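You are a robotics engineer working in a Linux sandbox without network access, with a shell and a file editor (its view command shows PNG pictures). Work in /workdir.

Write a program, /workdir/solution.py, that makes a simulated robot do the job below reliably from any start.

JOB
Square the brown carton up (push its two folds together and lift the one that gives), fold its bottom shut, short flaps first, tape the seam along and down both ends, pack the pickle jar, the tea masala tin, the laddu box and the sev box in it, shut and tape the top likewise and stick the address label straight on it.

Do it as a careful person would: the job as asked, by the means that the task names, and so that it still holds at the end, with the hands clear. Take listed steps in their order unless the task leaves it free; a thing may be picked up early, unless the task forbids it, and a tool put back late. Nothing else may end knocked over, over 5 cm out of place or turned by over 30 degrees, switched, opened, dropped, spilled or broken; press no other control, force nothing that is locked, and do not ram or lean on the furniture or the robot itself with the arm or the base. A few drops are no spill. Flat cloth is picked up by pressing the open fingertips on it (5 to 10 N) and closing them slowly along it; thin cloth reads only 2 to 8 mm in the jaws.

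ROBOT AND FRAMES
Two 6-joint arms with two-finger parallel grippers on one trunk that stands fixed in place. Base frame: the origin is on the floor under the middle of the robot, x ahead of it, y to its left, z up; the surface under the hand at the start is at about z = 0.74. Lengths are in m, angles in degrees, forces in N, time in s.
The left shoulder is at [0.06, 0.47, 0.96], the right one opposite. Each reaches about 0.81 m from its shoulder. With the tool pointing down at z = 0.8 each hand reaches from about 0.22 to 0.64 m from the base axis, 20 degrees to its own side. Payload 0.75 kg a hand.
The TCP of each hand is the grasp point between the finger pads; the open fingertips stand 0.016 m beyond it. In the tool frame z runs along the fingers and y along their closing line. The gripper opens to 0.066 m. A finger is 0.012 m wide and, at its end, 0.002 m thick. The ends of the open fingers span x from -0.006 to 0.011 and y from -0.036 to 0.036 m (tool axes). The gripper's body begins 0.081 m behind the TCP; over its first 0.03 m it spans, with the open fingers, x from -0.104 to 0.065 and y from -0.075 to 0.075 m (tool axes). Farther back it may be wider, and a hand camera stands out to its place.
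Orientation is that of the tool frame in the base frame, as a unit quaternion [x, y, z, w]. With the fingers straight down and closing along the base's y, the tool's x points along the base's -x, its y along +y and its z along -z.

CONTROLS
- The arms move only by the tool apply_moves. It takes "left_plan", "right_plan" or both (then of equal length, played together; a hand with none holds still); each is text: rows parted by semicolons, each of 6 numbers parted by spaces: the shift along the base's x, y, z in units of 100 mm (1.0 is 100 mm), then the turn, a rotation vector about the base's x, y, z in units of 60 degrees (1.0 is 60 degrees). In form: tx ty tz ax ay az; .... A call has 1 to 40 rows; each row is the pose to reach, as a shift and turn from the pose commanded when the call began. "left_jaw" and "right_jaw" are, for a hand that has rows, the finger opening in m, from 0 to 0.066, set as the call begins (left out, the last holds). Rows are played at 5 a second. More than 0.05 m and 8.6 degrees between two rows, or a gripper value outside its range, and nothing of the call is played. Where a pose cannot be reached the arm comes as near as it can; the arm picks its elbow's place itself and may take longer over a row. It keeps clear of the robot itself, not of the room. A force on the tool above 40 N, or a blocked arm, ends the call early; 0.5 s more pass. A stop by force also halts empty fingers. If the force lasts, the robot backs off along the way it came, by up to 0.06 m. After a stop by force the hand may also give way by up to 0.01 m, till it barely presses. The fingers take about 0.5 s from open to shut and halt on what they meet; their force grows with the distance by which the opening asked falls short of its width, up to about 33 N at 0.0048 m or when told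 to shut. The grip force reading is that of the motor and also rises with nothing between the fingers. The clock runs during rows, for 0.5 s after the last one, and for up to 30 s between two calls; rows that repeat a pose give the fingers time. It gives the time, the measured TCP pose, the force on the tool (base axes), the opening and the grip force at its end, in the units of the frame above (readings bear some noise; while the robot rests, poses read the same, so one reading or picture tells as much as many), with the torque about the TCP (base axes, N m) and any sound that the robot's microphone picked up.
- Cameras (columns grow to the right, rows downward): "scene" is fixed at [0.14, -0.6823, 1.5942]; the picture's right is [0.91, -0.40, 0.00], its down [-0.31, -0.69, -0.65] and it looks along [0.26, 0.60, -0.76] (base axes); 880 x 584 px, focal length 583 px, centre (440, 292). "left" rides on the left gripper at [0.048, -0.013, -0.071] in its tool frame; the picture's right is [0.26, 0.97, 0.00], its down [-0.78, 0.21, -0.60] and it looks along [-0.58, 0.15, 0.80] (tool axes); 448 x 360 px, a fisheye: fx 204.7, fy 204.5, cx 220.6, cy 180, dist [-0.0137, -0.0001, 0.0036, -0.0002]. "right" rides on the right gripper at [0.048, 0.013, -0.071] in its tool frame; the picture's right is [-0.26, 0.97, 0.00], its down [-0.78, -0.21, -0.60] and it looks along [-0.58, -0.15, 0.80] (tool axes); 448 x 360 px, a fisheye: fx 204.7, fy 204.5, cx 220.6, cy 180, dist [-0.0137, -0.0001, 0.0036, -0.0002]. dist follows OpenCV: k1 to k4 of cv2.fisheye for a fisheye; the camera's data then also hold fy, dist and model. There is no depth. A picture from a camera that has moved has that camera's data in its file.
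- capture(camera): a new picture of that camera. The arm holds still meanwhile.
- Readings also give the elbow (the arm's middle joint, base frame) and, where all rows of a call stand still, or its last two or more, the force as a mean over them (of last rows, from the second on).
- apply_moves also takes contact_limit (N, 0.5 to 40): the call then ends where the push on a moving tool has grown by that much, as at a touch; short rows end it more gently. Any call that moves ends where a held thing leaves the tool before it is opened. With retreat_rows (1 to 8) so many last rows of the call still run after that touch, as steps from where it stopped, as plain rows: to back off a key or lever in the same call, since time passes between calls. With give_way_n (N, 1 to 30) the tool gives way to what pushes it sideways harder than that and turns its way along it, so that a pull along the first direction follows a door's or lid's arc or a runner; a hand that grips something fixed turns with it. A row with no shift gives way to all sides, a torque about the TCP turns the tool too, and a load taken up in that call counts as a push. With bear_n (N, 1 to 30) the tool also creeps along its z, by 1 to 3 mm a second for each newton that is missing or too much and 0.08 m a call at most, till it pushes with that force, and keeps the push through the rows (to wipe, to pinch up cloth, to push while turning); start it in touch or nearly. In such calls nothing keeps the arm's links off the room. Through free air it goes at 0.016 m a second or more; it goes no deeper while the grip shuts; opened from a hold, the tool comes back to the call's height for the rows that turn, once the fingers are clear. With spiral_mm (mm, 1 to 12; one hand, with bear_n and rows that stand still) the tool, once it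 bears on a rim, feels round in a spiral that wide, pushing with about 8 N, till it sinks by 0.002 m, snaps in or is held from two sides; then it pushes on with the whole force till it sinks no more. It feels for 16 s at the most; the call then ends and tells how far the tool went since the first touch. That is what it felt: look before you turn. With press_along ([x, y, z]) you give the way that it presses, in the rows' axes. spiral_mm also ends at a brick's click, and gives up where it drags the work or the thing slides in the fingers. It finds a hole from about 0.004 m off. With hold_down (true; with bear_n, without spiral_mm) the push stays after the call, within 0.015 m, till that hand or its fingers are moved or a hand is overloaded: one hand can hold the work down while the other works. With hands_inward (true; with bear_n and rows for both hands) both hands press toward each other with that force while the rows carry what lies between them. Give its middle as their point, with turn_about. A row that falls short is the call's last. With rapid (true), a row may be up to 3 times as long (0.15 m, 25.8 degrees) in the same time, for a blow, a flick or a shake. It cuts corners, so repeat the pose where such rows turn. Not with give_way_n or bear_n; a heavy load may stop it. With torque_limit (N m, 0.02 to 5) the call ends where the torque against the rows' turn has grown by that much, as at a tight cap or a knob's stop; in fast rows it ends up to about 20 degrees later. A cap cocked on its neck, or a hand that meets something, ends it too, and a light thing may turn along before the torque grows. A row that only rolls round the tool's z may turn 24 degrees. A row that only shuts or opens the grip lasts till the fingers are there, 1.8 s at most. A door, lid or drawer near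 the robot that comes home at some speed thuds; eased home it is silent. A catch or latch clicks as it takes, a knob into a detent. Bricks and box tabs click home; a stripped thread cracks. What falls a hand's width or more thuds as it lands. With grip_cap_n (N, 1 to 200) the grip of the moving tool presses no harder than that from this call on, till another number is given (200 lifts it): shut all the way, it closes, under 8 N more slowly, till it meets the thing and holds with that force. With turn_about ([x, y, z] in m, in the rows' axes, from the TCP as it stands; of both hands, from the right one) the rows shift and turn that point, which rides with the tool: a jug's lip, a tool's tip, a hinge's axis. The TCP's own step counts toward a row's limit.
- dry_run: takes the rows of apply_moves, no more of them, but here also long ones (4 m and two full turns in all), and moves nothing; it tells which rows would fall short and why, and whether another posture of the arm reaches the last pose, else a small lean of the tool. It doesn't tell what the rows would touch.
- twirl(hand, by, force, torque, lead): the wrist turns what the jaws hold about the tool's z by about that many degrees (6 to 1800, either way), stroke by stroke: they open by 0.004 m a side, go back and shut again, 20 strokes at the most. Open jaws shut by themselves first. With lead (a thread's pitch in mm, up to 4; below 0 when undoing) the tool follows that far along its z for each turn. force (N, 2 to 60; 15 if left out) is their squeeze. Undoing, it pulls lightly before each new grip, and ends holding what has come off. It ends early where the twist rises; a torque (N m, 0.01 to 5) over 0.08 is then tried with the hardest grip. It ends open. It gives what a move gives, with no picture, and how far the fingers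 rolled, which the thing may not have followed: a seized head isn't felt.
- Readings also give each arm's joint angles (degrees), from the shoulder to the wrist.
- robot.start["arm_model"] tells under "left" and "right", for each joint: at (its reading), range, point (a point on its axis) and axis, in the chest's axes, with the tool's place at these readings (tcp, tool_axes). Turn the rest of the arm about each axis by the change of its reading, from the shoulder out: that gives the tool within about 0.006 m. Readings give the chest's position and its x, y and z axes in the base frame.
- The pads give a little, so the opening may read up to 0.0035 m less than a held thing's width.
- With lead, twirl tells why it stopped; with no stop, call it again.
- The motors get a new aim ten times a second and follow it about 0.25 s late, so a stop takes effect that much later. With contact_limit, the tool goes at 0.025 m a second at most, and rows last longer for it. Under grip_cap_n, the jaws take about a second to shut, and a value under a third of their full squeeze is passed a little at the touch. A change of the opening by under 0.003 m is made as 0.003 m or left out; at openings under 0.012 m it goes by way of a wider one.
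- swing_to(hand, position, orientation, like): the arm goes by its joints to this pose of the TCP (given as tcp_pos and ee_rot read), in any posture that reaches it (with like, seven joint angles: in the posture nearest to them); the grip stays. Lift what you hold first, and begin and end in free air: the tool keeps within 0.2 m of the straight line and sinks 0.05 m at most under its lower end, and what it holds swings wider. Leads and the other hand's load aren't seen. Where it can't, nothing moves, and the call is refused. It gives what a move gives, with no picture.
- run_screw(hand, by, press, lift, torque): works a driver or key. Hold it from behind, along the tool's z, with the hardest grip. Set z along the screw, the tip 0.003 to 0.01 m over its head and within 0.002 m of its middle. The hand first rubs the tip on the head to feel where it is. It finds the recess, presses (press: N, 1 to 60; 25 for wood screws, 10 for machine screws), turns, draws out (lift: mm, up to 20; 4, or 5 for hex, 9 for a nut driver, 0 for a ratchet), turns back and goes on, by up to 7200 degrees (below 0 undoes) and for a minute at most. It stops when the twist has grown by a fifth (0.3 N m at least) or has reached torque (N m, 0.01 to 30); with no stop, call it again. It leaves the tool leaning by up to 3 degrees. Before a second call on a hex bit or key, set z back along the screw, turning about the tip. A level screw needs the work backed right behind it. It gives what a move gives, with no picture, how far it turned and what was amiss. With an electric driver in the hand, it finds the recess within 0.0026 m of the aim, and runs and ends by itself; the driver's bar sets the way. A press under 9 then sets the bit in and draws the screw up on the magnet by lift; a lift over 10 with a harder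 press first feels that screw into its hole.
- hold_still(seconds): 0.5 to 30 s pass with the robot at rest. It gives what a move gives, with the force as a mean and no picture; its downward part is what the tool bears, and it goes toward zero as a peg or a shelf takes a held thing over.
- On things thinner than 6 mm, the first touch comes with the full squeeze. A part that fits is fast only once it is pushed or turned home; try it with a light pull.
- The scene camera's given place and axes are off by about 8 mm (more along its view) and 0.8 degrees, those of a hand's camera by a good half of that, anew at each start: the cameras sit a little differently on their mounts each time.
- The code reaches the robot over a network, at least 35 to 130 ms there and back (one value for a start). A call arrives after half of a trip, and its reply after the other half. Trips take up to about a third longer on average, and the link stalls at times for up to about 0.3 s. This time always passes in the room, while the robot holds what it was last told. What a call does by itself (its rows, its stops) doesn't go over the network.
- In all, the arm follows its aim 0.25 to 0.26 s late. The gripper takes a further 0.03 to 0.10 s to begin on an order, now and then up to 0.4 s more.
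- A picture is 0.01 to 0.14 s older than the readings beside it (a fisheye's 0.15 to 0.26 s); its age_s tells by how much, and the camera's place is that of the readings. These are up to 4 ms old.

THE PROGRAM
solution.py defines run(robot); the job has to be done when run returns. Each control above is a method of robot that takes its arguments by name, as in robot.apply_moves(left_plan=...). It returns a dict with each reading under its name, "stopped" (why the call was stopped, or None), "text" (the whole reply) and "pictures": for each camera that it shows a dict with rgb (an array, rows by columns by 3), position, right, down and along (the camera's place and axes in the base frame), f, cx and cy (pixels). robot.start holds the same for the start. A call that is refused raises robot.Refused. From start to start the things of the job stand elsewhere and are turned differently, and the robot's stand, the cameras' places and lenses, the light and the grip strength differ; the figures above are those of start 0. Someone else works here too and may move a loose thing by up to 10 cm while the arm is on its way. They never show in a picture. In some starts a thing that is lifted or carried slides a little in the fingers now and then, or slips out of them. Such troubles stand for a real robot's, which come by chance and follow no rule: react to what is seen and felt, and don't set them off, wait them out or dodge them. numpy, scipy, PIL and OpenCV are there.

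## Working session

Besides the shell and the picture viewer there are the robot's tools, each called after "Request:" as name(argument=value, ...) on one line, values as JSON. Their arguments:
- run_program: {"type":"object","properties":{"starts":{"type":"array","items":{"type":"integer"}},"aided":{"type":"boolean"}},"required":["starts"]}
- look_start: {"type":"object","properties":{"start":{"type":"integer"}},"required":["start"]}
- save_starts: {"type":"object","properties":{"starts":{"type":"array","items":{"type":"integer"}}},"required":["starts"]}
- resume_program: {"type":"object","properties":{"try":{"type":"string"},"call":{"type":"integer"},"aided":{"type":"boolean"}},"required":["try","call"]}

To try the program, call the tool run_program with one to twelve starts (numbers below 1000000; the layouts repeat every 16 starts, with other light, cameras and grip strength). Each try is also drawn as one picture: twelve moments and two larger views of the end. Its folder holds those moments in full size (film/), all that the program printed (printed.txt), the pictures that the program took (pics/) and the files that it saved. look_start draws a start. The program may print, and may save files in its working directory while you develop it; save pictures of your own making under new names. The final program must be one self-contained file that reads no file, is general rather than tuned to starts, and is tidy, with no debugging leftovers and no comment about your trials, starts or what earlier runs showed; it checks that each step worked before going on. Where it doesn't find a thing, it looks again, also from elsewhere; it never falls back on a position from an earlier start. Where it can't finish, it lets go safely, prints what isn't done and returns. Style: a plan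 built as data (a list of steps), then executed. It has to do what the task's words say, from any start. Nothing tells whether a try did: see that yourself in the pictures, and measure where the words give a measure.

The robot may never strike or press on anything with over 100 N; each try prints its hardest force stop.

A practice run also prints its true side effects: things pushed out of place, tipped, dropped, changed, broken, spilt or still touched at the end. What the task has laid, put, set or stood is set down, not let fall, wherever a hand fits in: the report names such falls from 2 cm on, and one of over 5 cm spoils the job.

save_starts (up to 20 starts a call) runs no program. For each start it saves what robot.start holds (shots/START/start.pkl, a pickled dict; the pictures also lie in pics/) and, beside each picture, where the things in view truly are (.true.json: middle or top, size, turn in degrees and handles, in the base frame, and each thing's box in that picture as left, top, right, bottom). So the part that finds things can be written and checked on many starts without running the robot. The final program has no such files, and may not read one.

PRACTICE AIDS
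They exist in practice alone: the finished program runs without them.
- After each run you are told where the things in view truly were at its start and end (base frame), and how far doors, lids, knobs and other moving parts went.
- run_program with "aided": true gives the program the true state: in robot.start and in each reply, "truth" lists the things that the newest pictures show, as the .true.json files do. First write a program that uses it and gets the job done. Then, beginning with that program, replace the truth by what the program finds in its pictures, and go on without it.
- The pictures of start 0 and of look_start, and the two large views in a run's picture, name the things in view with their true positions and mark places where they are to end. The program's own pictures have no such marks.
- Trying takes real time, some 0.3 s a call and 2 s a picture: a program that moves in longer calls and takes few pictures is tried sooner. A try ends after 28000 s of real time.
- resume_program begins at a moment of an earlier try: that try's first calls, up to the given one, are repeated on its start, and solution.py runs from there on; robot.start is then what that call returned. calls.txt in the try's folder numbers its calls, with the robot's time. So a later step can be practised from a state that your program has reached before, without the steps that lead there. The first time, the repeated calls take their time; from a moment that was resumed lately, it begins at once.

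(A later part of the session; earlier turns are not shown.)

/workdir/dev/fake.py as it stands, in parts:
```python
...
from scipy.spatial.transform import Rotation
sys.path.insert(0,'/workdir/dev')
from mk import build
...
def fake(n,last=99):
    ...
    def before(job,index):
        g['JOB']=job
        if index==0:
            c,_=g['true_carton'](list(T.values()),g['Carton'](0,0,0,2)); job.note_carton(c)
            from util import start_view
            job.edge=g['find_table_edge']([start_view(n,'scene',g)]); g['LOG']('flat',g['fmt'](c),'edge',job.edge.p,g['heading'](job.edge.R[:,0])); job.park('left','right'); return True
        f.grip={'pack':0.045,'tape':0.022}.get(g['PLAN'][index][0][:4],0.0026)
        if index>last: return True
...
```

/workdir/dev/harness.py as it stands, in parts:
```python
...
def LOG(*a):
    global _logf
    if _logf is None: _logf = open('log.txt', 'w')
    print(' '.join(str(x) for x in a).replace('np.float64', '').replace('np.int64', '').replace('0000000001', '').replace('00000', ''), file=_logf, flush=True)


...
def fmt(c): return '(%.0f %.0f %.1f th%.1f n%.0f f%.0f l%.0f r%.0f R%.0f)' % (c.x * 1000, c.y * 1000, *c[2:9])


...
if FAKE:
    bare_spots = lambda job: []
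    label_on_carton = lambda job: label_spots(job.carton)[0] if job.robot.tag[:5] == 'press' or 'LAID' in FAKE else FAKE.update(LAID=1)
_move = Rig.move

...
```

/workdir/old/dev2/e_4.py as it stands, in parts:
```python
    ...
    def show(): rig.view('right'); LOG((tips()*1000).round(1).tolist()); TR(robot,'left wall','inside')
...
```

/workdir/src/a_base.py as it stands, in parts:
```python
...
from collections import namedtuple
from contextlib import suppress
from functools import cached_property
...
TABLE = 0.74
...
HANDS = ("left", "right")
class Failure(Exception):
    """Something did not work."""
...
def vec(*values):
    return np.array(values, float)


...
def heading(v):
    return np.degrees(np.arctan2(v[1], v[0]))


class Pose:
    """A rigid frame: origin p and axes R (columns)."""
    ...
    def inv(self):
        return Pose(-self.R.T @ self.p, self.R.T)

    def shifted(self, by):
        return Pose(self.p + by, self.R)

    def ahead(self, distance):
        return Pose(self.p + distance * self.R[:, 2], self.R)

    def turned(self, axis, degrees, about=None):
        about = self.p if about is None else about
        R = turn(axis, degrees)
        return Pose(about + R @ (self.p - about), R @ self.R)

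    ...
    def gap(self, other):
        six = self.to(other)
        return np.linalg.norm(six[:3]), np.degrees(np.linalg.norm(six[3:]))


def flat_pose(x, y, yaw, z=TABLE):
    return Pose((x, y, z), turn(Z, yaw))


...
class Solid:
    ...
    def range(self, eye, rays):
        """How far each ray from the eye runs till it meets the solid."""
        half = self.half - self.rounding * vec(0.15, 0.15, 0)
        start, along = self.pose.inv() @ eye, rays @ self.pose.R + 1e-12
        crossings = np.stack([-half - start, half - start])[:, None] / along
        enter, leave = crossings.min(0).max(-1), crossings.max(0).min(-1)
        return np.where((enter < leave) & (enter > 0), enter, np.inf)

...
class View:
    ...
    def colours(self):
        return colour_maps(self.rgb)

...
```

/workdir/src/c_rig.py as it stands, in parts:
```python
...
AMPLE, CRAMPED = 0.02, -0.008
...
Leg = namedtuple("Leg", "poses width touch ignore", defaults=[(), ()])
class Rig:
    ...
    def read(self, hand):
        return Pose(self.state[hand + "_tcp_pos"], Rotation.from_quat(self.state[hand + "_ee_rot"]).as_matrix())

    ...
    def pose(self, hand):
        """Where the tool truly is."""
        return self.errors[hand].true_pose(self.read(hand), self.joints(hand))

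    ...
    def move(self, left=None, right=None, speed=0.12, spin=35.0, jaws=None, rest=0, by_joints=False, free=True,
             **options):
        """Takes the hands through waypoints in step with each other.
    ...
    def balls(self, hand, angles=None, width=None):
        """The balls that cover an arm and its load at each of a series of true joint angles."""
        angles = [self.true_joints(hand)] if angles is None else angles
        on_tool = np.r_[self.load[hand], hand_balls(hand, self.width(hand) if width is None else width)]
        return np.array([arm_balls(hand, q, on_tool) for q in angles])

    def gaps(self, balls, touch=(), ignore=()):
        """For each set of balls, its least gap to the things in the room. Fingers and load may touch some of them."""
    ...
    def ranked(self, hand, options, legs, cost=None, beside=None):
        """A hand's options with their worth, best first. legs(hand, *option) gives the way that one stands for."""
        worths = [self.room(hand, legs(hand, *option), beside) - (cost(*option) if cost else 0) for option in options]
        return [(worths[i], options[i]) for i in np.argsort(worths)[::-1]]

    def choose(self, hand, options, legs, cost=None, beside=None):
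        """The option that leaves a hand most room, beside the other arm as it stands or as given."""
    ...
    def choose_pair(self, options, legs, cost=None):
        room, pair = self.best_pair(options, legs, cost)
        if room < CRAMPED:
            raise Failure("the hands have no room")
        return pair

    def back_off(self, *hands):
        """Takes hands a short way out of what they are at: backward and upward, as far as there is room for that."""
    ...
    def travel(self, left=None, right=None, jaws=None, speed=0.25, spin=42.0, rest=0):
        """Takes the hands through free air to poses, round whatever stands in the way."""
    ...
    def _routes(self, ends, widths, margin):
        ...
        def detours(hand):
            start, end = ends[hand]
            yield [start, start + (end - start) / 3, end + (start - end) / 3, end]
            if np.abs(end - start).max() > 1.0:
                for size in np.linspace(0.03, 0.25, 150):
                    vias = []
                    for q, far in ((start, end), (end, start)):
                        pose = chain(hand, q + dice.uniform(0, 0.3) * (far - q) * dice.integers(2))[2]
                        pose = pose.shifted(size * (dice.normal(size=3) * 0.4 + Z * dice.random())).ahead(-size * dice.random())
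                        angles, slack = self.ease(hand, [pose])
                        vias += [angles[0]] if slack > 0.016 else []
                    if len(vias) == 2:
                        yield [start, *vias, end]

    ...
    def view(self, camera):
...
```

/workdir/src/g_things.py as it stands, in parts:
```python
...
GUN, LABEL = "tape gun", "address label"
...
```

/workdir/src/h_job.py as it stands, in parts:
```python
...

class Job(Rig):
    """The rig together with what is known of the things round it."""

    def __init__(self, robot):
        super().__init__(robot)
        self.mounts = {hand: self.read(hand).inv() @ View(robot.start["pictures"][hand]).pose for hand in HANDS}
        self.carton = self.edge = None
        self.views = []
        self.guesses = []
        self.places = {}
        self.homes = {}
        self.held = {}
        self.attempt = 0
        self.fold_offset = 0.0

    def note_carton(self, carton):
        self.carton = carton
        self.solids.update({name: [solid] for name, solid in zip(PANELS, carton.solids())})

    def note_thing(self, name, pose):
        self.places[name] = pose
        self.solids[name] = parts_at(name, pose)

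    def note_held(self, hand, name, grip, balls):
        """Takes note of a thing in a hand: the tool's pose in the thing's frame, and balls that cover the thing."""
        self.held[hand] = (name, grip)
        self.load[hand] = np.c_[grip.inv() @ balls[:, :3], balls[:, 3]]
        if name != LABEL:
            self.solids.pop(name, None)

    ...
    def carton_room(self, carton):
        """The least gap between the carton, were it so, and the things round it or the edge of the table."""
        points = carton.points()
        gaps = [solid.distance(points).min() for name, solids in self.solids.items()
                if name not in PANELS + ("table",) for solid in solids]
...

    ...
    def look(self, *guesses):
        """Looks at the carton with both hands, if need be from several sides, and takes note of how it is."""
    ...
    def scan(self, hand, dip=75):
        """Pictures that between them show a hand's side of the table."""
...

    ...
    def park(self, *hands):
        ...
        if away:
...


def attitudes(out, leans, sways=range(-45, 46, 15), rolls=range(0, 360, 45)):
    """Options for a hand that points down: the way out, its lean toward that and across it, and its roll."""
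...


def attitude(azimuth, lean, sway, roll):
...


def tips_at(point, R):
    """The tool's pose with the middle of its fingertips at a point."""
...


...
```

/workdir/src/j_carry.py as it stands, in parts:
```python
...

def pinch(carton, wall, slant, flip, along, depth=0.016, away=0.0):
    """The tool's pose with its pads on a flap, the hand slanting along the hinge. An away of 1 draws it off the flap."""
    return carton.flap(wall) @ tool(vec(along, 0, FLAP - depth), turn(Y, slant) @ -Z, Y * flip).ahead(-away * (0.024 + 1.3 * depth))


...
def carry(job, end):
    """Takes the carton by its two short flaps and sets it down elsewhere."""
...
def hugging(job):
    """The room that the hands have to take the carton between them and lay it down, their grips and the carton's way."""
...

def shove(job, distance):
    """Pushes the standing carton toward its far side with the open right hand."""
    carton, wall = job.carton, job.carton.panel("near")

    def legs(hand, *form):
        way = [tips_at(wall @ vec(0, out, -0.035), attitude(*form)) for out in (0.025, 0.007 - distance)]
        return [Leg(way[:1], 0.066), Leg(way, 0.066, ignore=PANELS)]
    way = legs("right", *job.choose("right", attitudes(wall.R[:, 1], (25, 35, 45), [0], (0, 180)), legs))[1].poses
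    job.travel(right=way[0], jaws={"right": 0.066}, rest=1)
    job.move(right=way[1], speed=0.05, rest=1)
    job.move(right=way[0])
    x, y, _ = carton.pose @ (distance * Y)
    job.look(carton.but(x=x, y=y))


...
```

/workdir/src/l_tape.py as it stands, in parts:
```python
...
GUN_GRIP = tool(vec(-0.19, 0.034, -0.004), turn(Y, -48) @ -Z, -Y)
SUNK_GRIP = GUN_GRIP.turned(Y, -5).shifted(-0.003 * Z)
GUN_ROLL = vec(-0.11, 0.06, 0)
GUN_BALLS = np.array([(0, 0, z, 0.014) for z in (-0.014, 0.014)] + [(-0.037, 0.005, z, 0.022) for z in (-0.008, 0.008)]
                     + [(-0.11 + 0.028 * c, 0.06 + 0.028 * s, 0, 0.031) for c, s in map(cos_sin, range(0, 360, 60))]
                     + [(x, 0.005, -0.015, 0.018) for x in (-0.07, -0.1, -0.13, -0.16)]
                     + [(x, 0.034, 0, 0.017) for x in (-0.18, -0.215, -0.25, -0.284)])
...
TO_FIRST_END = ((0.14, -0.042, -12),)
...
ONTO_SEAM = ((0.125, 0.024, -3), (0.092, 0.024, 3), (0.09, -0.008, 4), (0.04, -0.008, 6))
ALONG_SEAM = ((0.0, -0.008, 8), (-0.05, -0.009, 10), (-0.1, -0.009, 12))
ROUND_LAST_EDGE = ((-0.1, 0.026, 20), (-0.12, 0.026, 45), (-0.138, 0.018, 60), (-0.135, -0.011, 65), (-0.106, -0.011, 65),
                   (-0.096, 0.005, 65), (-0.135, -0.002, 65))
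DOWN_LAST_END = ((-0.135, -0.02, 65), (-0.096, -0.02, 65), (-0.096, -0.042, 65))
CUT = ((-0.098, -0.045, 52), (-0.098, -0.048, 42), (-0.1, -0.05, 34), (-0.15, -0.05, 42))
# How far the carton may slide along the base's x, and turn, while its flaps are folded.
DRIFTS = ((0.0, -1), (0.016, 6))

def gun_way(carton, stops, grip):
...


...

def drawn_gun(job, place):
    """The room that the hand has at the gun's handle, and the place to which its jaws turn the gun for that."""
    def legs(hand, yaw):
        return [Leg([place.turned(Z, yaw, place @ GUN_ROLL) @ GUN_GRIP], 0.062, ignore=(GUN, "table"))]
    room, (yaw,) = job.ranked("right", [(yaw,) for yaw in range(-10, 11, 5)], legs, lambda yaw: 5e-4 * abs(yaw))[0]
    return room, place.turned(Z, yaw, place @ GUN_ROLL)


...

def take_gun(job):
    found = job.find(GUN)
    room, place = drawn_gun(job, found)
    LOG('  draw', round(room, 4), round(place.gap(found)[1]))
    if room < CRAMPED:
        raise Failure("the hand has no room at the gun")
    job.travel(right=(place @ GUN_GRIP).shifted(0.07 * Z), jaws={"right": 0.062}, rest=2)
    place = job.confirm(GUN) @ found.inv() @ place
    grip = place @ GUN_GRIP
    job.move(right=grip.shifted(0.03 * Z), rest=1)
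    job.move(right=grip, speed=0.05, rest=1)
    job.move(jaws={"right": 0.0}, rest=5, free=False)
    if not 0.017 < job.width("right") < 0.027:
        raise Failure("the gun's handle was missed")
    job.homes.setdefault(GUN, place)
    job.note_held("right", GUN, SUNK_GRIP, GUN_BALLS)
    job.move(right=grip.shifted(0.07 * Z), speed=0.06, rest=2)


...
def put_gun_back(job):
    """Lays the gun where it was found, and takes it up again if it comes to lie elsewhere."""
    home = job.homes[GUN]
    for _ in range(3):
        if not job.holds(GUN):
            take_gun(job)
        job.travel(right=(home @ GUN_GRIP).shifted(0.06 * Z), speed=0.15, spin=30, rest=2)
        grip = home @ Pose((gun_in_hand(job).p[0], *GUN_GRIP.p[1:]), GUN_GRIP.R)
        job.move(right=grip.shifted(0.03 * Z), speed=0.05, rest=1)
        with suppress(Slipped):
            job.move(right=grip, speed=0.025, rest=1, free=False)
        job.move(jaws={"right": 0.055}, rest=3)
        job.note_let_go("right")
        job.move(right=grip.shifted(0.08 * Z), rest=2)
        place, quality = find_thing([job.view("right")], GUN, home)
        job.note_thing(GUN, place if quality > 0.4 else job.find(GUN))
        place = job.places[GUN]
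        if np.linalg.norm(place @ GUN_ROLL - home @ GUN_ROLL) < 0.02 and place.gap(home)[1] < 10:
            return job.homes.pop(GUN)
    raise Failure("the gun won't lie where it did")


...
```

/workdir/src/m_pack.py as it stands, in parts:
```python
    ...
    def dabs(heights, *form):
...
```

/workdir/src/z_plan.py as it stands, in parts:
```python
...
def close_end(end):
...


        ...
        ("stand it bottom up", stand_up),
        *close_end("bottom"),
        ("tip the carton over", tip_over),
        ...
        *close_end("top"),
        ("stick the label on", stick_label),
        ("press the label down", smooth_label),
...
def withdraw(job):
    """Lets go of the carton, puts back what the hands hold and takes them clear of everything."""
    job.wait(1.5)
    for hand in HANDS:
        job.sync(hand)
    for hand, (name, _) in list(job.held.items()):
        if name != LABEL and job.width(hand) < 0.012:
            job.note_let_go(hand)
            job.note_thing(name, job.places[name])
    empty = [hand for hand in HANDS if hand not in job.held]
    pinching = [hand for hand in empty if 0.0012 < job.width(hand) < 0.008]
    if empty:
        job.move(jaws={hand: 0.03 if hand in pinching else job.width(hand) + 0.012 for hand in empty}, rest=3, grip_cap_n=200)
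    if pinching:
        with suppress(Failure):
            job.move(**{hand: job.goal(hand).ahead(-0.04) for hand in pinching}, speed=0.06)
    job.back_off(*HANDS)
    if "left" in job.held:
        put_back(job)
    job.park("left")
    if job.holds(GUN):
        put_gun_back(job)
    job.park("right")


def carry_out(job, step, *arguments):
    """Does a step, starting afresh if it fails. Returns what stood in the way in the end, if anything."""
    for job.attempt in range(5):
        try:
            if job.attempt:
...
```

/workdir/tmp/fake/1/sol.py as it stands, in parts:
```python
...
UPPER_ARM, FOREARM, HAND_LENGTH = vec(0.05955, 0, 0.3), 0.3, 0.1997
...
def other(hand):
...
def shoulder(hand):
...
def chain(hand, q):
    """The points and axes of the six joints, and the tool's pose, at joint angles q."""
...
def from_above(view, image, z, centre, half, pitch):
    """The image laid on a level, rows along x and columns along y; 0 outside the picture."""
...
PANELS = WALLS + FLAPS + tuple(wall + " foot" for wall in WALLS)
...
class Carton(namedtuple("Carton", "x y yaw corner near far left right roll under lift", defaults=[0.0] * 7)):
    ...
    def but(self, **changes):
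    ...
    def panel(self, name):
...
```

View /workdir/tmp/a.png

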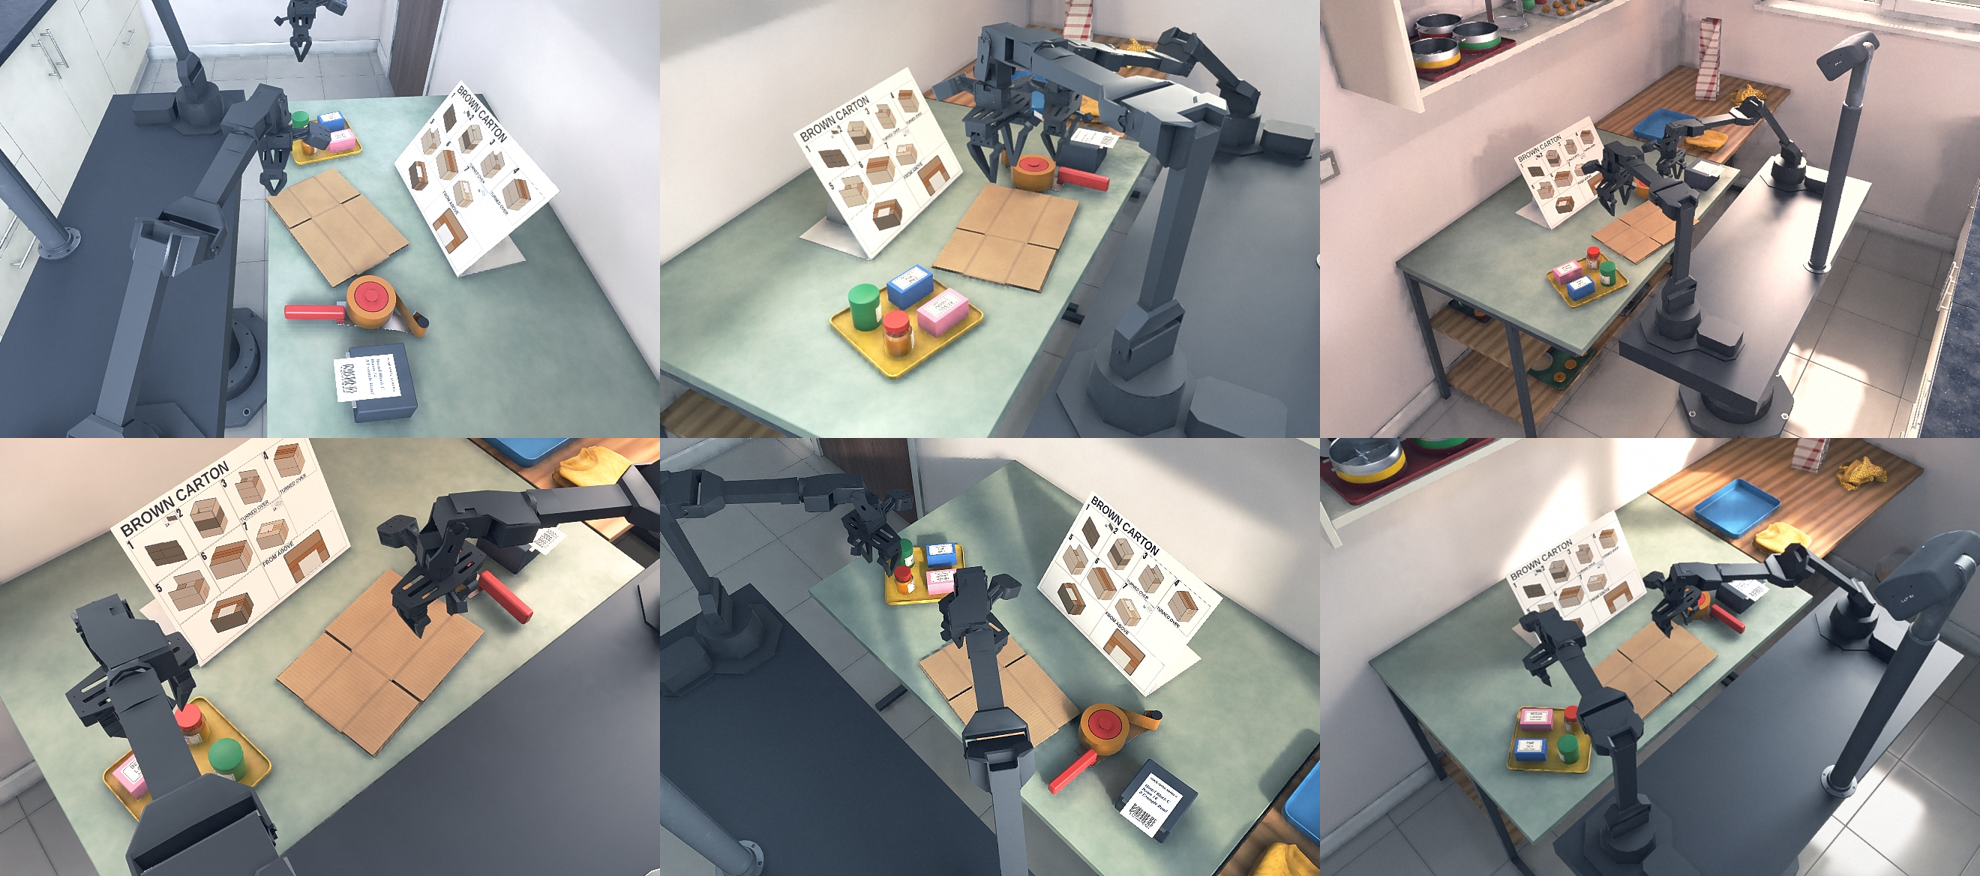

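```bash
cd /workdir; grep -n "def from_above" -A14 src/d_sight.py src/e_flat.py; grep -n "def colour_maps" -A32 src/d_sight.py; grep -n "def parked" -A5 src/*.py; cat dev/ed.py; cat dev/util.py | head -60
```

```text
src/e_flat.py:8:def from_above(view, image, z, centre, half, pitch):
src/e_flat.py-9-    """The image laid on a level, rows along x and columns along y; 0 outside the picture."""
src/e_flat.py-10-    xs, ys = (centre[i] + np.arange(-half[i], half[i] + 1e-9, pitch) for i in (0, 1))
src/e_flat.py-11-    points = np.stack(np.broadcast_arrays(xs[:, None], ys[None, :], z), -1)
src/e_flat.py-12-    pixels = view.project(points).astype(np.float32)
src/e_flat.py-13-    return cv2.remap(image.astype(np.float32), pixels[..., 0], pixels[..., 1], cv2.INTER_LINEAR), points
src/e_flat.py-14-
src/e_flat.py-15-
src/e_flat.py-16-def along(segments):
src/e_flat.py-17-    """Marks along segments, each given by its start, its end and the inward direction."""
src/e_flat.py-18-    marks = []
src/e_flat.py-19-    for a, b, inward in segments:
src/e_flat.py-20-        length = np.linalg.norm(b - a)
src/e_flat.py-21-        marks += [(a + (b - a) * t / length, (b - a) / length, inward)
src/e_flat.py-22-                  for t in np.linspace(0.004, length - 0.004, int(length / 0.008))]
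5:def colour_maps(rgb):
6-    """For each colour that things are known by, how well each pixel shows it, from 0 to 1."""
7-    smooth = cv2.GaussianBlur(rgb.astype(np.float32), (0, 0), 0.7)
8-    r, g, b = np.moveaxis(np.log(smooth + 8), 2, 0)
9-    glare = ramp(smooth[..., 0], 240, 254)
10-    table = ramp(2 * g - r - b, 0.03, 0.07) * ramp(2 * g - r - b, 0.3, 0.22) * ramp(r - b, 0.25, 0.18)
11-    plain = table * ramp(smooth[..., 1], 70, 130) * ramp(smooth[..., 1], 240, 220)
12-    cast = ((r - b) * plain).sum() / (plain.sum() + 500) * ramp(smooth[..., 2], 252, 225)
13-    r, b = r - cast / 2, b + cast / 2
14-    rg, gb = r - g, g - b
15-    warmth = np.maximum(ramp(1.5 * rg + gb + 0.12 * glare, 0.02, 0.56) * ramp(gb, -0.02, 0.08), 0.8 * glare * ramp(r - b, 0.04, 0.16))
16-    blown = ramp(smooth.min(2), 222, 232)
17-    return {"card": np.maximum(warmth * ramp(gb, 0.62, 0.4) * ramp(rg, 0.75, 0.5), 0.27 * blown),
18-            "table": ramp(rg, 0.04, 0.0) * ramp(2 * gb - rg, -0.02, 0.08),
19-            "red": ramp(rg - 0.8 * np.abs(gb), 0.15, 0.7),
20-            "orange": ramp(gb, 0.2, 0.75) * ramp(rg + 0.15 * glare, 0.05, 0.25),
21-            "green": ramp(-rg, 0.12, 0.55) * ramp(gb, -0.05, 0.1),
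22-            "pink": ramp(rg - gb + 0.15 * glare, 0.03, 0.35) * ramp(gb, 0.08, -0.02) * ramp(rg, 0.9, 0.6) * ramp(smooth[..., 0] - smooth[..., 1], 5, 20),
23-            "blue": ramp(b - r, 0.2, 0.8) * ramp(gb, 0.0, -0.15),
24-            "white": ramp(smooth.min(2), 120, 225) * ramp(gb - rg, 0.09, 0.03),
25-            "slate": ramp(b - r, 0.03, 0.17) * ramp(gb - rg, 0.08, 0.03) * ramp(smooth[..., 0], 200, 140),
26-            "light": np.log(smooth.sum(2) + 40)}
27-
28-
29-def filled(mask):
30-    """The mask with each of its patches filled out to its hull, so that print on a thing counts as part of it."""
31-    patches = cv2.morphologyEx(mask.astype(np.uint8), cv2.MORPH_CLOSE, np.ones((5, 5), np.uint8))
32-    for patch in cv2.findContours(patches, cv2.RETR_EXTERNAL, cv2.CHAIN_APPROX_SIMPLE)[0]:
33-        cv2.fillConvexPoly(patches, cv2.convexHull(patch), 1)
34-    return patches
35-
36-
37-def sample(image, pixels):
src/e_flat.py:133:def parked(hand):
src/e_flat.py-134-    return tool(vec(0.33, 0.43 * SIDE[hand], 1.02), -Z, Y)
def sub(f,a,b,n=1):
    f=f if '/' in f else '/workdir/src/'+f
    s=open(f).read(); assert a in s,(f,a); open(f,'w').write(s.replace(a,b) if n==0 else s.replace(a,b,n))
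import sys,json,pickle,glob,os
sys.path.insert(0,'/workdir/src')
import numpy as np, cv2
from PIL import Image
np.set_printoptions(precision=4,suppress=True,linewidth=200)
def load_src(files=None):
    g={}
    for f in sorted(glob.glob('/workdir/src/[a-z]_*.py')):
        if files and os.path.basename(f)[0] not in files: continue
        exec(compile(open(f).read(),f,'exec'),g)
    g={k:v for k,v in g.items() if not k.startswith('__')}
    return g
def loadpic(path):
    d=json.load(open(path[:-4]+'.json')); d['rgb']=np.array(Image.open(path).convert('RGB')); return d
def truth(start):
    T={}
    for c in ['scene','left','right']:
        for t in json.load(open(f'/workdir/shots/{start}/pics/000_{c}.true.json'))['things']: T[t['name']]=t
    return T
def sheet(ims,cols,path,scale=1.0):
    ims=[np.array(Image.open(i).convert('RGB')) if isinstance(i,str) else i for i in ims]
    ims=[cv2.resize(i,None,fx=scale,fy=scale,interpolation=cv2.INTER_CUBIC if scale>1 else cv2.INTER_AREA) if scale!=1 else i for i in ims]
    h=max(i.shape[0] for i in ims); w=max(i.shape[1] for i in ims)
    rows=(len(ims)+cols-1)//cols
    W=np.zeros((rows*h,cols*w,3),np.uint8)
    for k,i in enumerate(ims):
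        if i.ndim==2: i=np.dstack([i]*3)
        W[k//cols*h:k//cols*h+i.shape[0],k%cols*w:k%cols*w+i.shape[1]]=i
    Image.fromarray(W).save(path)
def draw(view,segs,s=2,col=(0,255,0),im=None,pose=None):
    if im is None: im=cv2.resize(view.rgb,None,fx=s,fy=s,interpolation=cv2.INTER_CUBIC)
    for a,b in segs:
        P=np.linspace(a,b,12); q=(view.project(P,pose)+0.5)*s-0.5
        cv2.polylines(im,[np.round(np.clip(q,-1e4,1e4)*16).astype(np.int32)],False,col,1,cv2.LINE_AA,4)
    return im
def lastrun(k=1): return sorted(glob.glob('/workdir/runs/*'),key=lambda p:(int(os.path.basename(p).split('_')[0]),os.path.getmtime(p)))[-k]
def live(o,G):
    if isinstance(o,dict):
        if '__carton__' in o: return G['Carton'](*o['__carton__'])
        d={k:live(v,G) for k,v in o.items() if k!='__cls__'}
        if '__cls__' in o:
            if 'cylinder' in d: d['rounding'] = d['half'][0] if d.pop('cylinder') else 0.0
            obj=object.__new__(G[o['__cls__']]); obj.__dict__.update(d); return obj
        return d
    if isinstance(o,(list,tuple)): return type(o)(live(v,G) for v in o)
    return o
def views(run,G):
    return {os.path.basename(f)[:-4]:live(pickle.load(open(f,'rb')),G) for f in sorted(glob.glob(run+'/v/*.pkl')) if f[:-4].split('_')[-1] in ('left','right','scene')}
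def rundir(r):
    """'59_13' -> runs/059_start13"""
    if r is None: return lastrun()
    a=r.split('_'); return sorted(glob.glob('/workdir/runs/%03d_start%s'%(int(a[0]),a[1] if len(a)>1 else '*')))[0]
def getview(run,name,G): return live(pickle.load(open(f'{run}/v/{name}.pkl','rb')),G)
def cases(run,kind,G):
    for f in sorted(glob.glob(f'{run}/v/*_{kind}*.pkl')):
        c=live(pickle.load(open(f,'rb')),G); c['id']=os.path.basename(run).replace('start','')+'/'+os.path.basename(f)[:4]
        c['views']=[getview(run,v,G) for v in c['views']]; yield c

def overlay(view,solids,s=2,im=None,col=(0,255,0),G=None):
    if im is None:
```

```bash
cd /workdir/dev; cat > /tmp/e.py <<'E'
import sys; sys.path.insert(0,'/workdir/dev'); from ed import sub
s=open('/workdir/src/l_tape.py').read()
a=s.index('def drawn_gun'); b=s.index('def take_gun')
s=s[:a]+'''def lift_to_spare(pose):
    """How far the right shoulder is from giving way under the arm and the gun, reckoned as a length."""
    weights = np.array([pose.ahead(-HAND_LENGTH).p, pose @ (SUNK_GRIP.inv() @ GUN_ROLL)])
    return 0.6 * (0.528 - np.linalg.norm((weights - shoulder("right"))[:, :2], axis=1) @ (0.64, 0.36))


def room_with_gun(job, legs):
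    job.load["right"], load = carried(SUNK_GRIP, GUN_BALLS), job.load["right"]
    room = job.room("right", legs)
    job.load["right"] = load
    return min(room, *(lift_to_spare(pose) for leg in legs for pose in leg.poses))


def drawn_gun(job, place):
    """The room that the hand has at the gun's handle, and the place to which its jaws turn the gun for that."""
    def legs(hand, yaw):
        return [Leg([place.turned(Z, yaw, place @ GUN_ROLL) @ GUN_GRIP], 0.062, ignore=(GUN, "table"))]
    room, (yaw,) = job.ranked("right", [(yaw,) for yaw in range(-10, 11, 5)], legs, lambda yaw: 5e-4 * abs(yaw))[0]
    return room, place.turned(Z, yaw, place @ GUN_ROLL)


def room_for_gun(job, place):
    """The room that there is to lay the gun down at a place."""
    return room_with_gun(job, [Leg([place @ GUN_GRIP, (place @ GUN_GRIP).shifted(0.07 * Z)], 0.062, ignore=(GUN, "table"))])


def station(job):
    """Where the gun can best be led over the carton's seam and down both ends: the room for that, and the carton there."""
    stops = TO_FIRST_END + ONTO_SEAM[::3] + ALONG_SEAM[2:] + ROUND_LAST_EDGE[1:3] + DOWN_LAST_END[::2] + CUT[2:]

    def legs(carton):
        return [Leg(gun_way(carton.but(x=carton.x + shift, yaw=carton.yaw + yaw), stops, SUNK_GRIP), 0.022, ignore=PANELS + (GUN,))
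                for shift, yaw in DRIFTS]

    def roughly(carton):
        lift = min(lift_to_spare(pose) for leg in legs(carton) for pose in leg.poses)
        return min(job.carton_room(carton) + 0.008, lift, 0.3 * (0.725 - np.linalg.norm((carton.pose.p - shoulder("left"))[:2])))

    def room(carton):
        with job.supposing(carton):
            at_gun = drawn_gun(job, job.places[GUN])[0] + 0.005 if GUN in job.solids else AMPLE
            return min(roughly(carton), at_gun, room_with_gun(job, legs(carton)))
    places = product(np.arange(0.33, 0.44, 0.01), np.arange(-0.16, 0.0, 0.015), range(-41, -25, 3))
    cartons = sorted((job.carton.but(x=x, y=y, yaw=yaw, left=0.0, right=0.0) for x, y, yaw in places), key=roughly)[-120:]
    best = max(cartons[::-1], key=room)
    LOG('  station', np.round(best[:3], 3), round(room(best), 4), 'rough', round(roughly(best), 4), 'lift', round(min(lift_to_spare(pose) for leg in legs(best) for pose in leg.poses), 4))
    return room(best), best


def spare_spot(job):
    """A place on the bare table, as near as may be, where the gun can lie for the while."""
    top = find_table_top(job.scan("right"))
    place = job.places[GUN]

    def worth(spot):
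        on_table = min(cv2.pointPolygonTest(top, point[:2].tolist(), True) for point in spot @ GUN_BALLS[:, :3])
        room = min(on_table, job.gaps(carried(spot.inv(), GUN_BALLS)[None], ignore=(GUN, "table"))[0])
        return (min(room, room_for_gun(job, spot)) if room > 0.005 else room - 0.1) - np.dot(spot.gap(place), (0.008, 5e-5))
    spot = max((flat_pose(x, y, yaw, place.p[2]) @ Pose(-GUN_ROLL) for x, y, yaw in product(
        np.arange(0.42, 0.72, 0.02), np.arange(-0.62, -0.24, 0.01), range(-30, 31, 10))), key=worth)
    LOG('  spare', (spot @ GUN_ROLL).round(3), round(heading(spot.R[:, 0])), round(worth(spot), 4), 'from', (place @ GUN_ROLL).round(3), 'top', top.min(0).round(2), top.max(0).round(2))
    return spot if worth(spot) > 0 else None


def clear_station(job):
    """Lays the gun aside for the while, if it lies where the carton has to stand for taping."""
    room = station(job)[0]
    if room > 0.008:
        return
    solids = job.solids.pop(GUN)
    room_without, carton = station(job)
    job.solids[GUN] = solids
    if room_without > room + 0.003:
        with job.supposing(job.carton, carton):
            spot = spare_spot(job)
        if spot:
            take_gun(job)
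            job.gun_home, job.gun_rest = job.gun_home or job.gun_rest, spot
            put_gun_back(job)


def return_gun(job):
    """Brings the gun back if it was laid aside, once the carton is out of its way."""
    if job.gun_home:
        make_room(job, lambda: room_for_gun(job, job.gun_home) - 0.004)
        job.gun_rest = job.gun_home
        put_gun_back(job)


def bring_to_tape(job):
    carry(job, station(job)[1])


'''+s[b:]
open('/workdir/src/l_tape.py','w').write(s)
sub('l_tape.py','DRIFTS = ((0.0, -1), (0.016, 6))','DRIFTS = ((0.006, -1), (0.014, 4))')
sub('l_tape.py','    job.homes.setdefault(GUN, place)\n','    job.gun_rest = job.gun_rest or place\n')
sub('l_tape.py','''    """Lays the gun where it was found, and takes it up again if it comes to lie elsewhere."""
    home = job.homes[GUN]''','''    """Lays the gun where it is to rest, and takes it up again if it comes to lie elsewhere."""
    home = job.gun_rest''')
sub('l_tape.py','''            return job.homes.pop(GUN)
''','''            job.gun_rest = None
            return
''')
sub('l_tape.py',"the gun won't lie where it did","the gun won't lie where it is put")
sub('h_job.py','        self.homes = {}\n','        self.gun_rest = self.gun_home = None\n')
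sub('h_job.py','''np.c_[grip.inv() @ balls[:, :3], balls[:, 3]]''','carried(grip, balls)')
sub('h_job.py','''class Job(Rig):''','''def carried(grip, balls):
    """Balls given in a thing's frame, in that of the tool that holds it."""
    return np.c_[grip.inv() @ balls[:, :3], balls[:, 3]]


class Job(Rig):''')
sub('h_job.py','''    def note_thing(self''','''    @contextmanager
    def supposing(self, carton, *later):
        """For planning: as if the carton were so, and the later places of it were taken as well."""
        known = self.carton
        self.note_carton(carton)
        self.solids["later"] = [solid for each in later for solid in each.solids()]
        try:
            yield
        finally:
            self.note_carton(known)
            self.solids["later"] = []

    def note_thing(self''')
sub('a_base.py','import suppress','import contextmanager, suppress')
s=open('/workdir/src/j_carry.py').read()
a=s.index('def shove'); b=s.index('    if room < CRAMPED:\n        raise Failure("the hands have no room to tip')
s=s[:a]+'''def shoved(carton, distance, yaw):
    """The carton's way as it is pushed toward its far side, along an arc."""
    way = [carton]
    for _ in range(4):
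        x, y, _ = way[-1].but(yaw=way[-1].yaw + yaw / 8).pose @ (distance / 4 * Y)
        way.append(carton.but(x=x, y=y, yaw=way[-1].yaw + yaw / 4))
    return way


def shove(job, way):
    """Pushes the standing carton along a way by its near wall, with the open right hand."""
    start = way[0]

    def legs(hand, *form):
        first = tips_at(start.panel("near") @ vec(0, 0.007, max(-0.03, 0.04 - start.pose.p[2] + TABLE)), attitude(*form))
        return [Leg([first.shifted(-0.02 * start.pose.R[:, 1])], 0.066),
                Leg([carton.pose @ start.pose.inv() @ first for carton in way], 0.066, ignore=PANELS)]
    forms = attitudes(-start.pose.R[:, 1], (25, 35, 45), [0], (0, 180))
    (before,), poses = (leg.poses for leg in legs("right", *job.choose("right", forms, legs)))
    job.travel(right=before, jaws={"right": 0.066}, rest=1)
    job.move(right=poses, speed=0.05, spin=15, rest=1)
    job.note_carton(way[-1])
    job.back_off("right")
    job.look(way[-1], way[2])


def make_room(job, room):
    """Shoves the carton on, if need be, till the room that is asked for is there."""
    def worth(way):
        with job.supposing(way[-1]):
            return min(room(), job.carton_room(way[-1]), 0.01) - 0.03 * way[0].pose.gap(way[-1].pose)[0]
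    for _ in range(3):
        if room() > 0.004:
            return
        way = max((shoved(job.carton, distance, yaw) for distance, yaw in SHOVES), key=worth)
        LOG('  shove', fmt(way[-1]), round(worth(way), 4))
        if worth(way) < room():
            return
        shove(job, way)


def tip_over(job):
    """Takes the carton between both hands and lays it down, its taped end away from the robot."""
    if job.carton.roll:
        return
    make_room(job, lambda: hugging(job)[0])
    room, grips, way = hugging(job)
'''+s[b:]
s=s.replace('''def pinch(''','''# How far the carton may be shoved, and how far it turns on the way.
SHOVES = ((0.03, 0), (0.05, 0), (0.08, 0), (0.11, 0), (0.08, 15), (0.11, 22), (0.14, 28), (0.17, 35))


def pinch(''',1)
open('/workdir/src/j_carry.py','w').write(s)
open('/workdir/src/g_things.py','a').write('''

def find_table_top(views):
    """The outline of as much of the table's right side as the pictures show."""
    layers = [from_above(view, view.colours["table"] * (1 - view.hidden), TABLE, (0.55, -0.45), (0.37, 0.35), 0.005) for view in views]
    patches = ndimage.label(ndimage.binary_opening(np.max([layer for layer, _ in layers], 0) > 0.3, iterations=2))[0]
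    largest = patches == 1 + np.bincount(patches.ravel(), minlength=2)[1:].argmax()
    return cv2.convexHull(layers[0][1][largest][:, :2].astype(np.float32))
''')
sub('z_plan.py','''        *close_end("bottom"),''','''        ("clear the place for taping", clear_station),
        *close_end("bottom"),''')
sub('z_plan.py','''        ("stick the label on"''','''        ("put the tape gun back", return_gun),
        ("stick the label on"''')
sub('m_pack.py','''    job.park("right")
    form = job.choose("left", attitudes(spot.R[:, 0], range(-40, 41, 10), [0], (0, 180)),
                      lambda hand, *form: [Leg(dabs([0.003], *form), 0.054, PANELS)], lambda azimuth, lean, *_: 1e-4 * abs(lean))
    way = dabs((0.012, -0.008, 0.012), *form)
    job.travel(left=way[0].shifted(0.02 * Z), jaws={"left": 0.054})
    job.move(left=way + [way[-1].shifted(0.03 * Z)], speed=0.04)
''','''    choice = (attitudes(spot.R[:, 0], range(-40, 41, 10), [0], (0, 180)), lambda hand, *form: [Leg(dabs([0.003], *form), 0.054, PANELS)],
              lambda azimuth, lean, *_: 1e-4 * abs(lean))
    hand = max(HANDS, key=lambda hand: job.ranked(hand, *choice)[0][0])
    job.park(other(hand))
    way = dabs((0.012, -0.008, 0.012), *job.choose(hand, *choice))
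    job.travel(**{hand: way[0].shifted(0.02 * Z)}, jaws={hand: 0.054})
    job.move(**{hand: way + [way[-1].shifted(0.03 * Z)]}, speed=0.04)
''')
sub('c_rig.py','''                        vias += [angles[0]] if slack > 0.016 else []
''','''                        vias += [angles[0]] if slack > 0.016 and stretch(angles[0]) < farthest else []
''')
sub('c_rig.py','''            start, end = ends[hand]
''','''            def stretch(q):
                return np.linalg.norm((chain(hand, q)[0][3] - shoulder(hand))[:2])
            start, end = ends[hand]
            farthest = max(0.47, stretch(start), stretch(end)) if len(self.load[hand]) else np.inf
''')
sub('./fake.py',"{'pack':0.045,'tape':0.022}","{'pack':0.045,'tape':0.022,'clea':0.022,'put ':0.022}")
sub('./harness.py',"    bare_spots = lambda job: []\n","    bare_spots = lambda job: []\n    find_table_top = lambda views: np.array([(JOB.edge.p[0], 0), (JOB.edge.p[0], -0.62), (0.9, -0.62), (0.9, 0)], np.float32)[:, None]\n")
E
python3 /tmp/e.py; time bash allfake.sh "2 6"; for n in 2 6; do grep -v " mv\|vantage" ../tmp/fake/$n/log.txt | cut -c1-220 | sed -n '/== 4/,$p'; done
```

```text
--- 2
== 2 square the carton up [9] sim 10 real 1
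!! [9] attempt 0 TypeError("make_room() missing 1 required positional argument: 'room'") [('square_up', 1613), ('open_flat', 1565)]
Traceback (most recent call last):
--- 6
== 2 square the carton up [9] sim 9 real 1
!! [9] attempt 0 TypeError("make_room() missing 1 required positional argument: 'room'") [('square_up', 1613), ('open_flat', 1565)]
Traceback (most recent call last):
real	0m1.392s
user	0m2.336s
sys	0m0.148s
```

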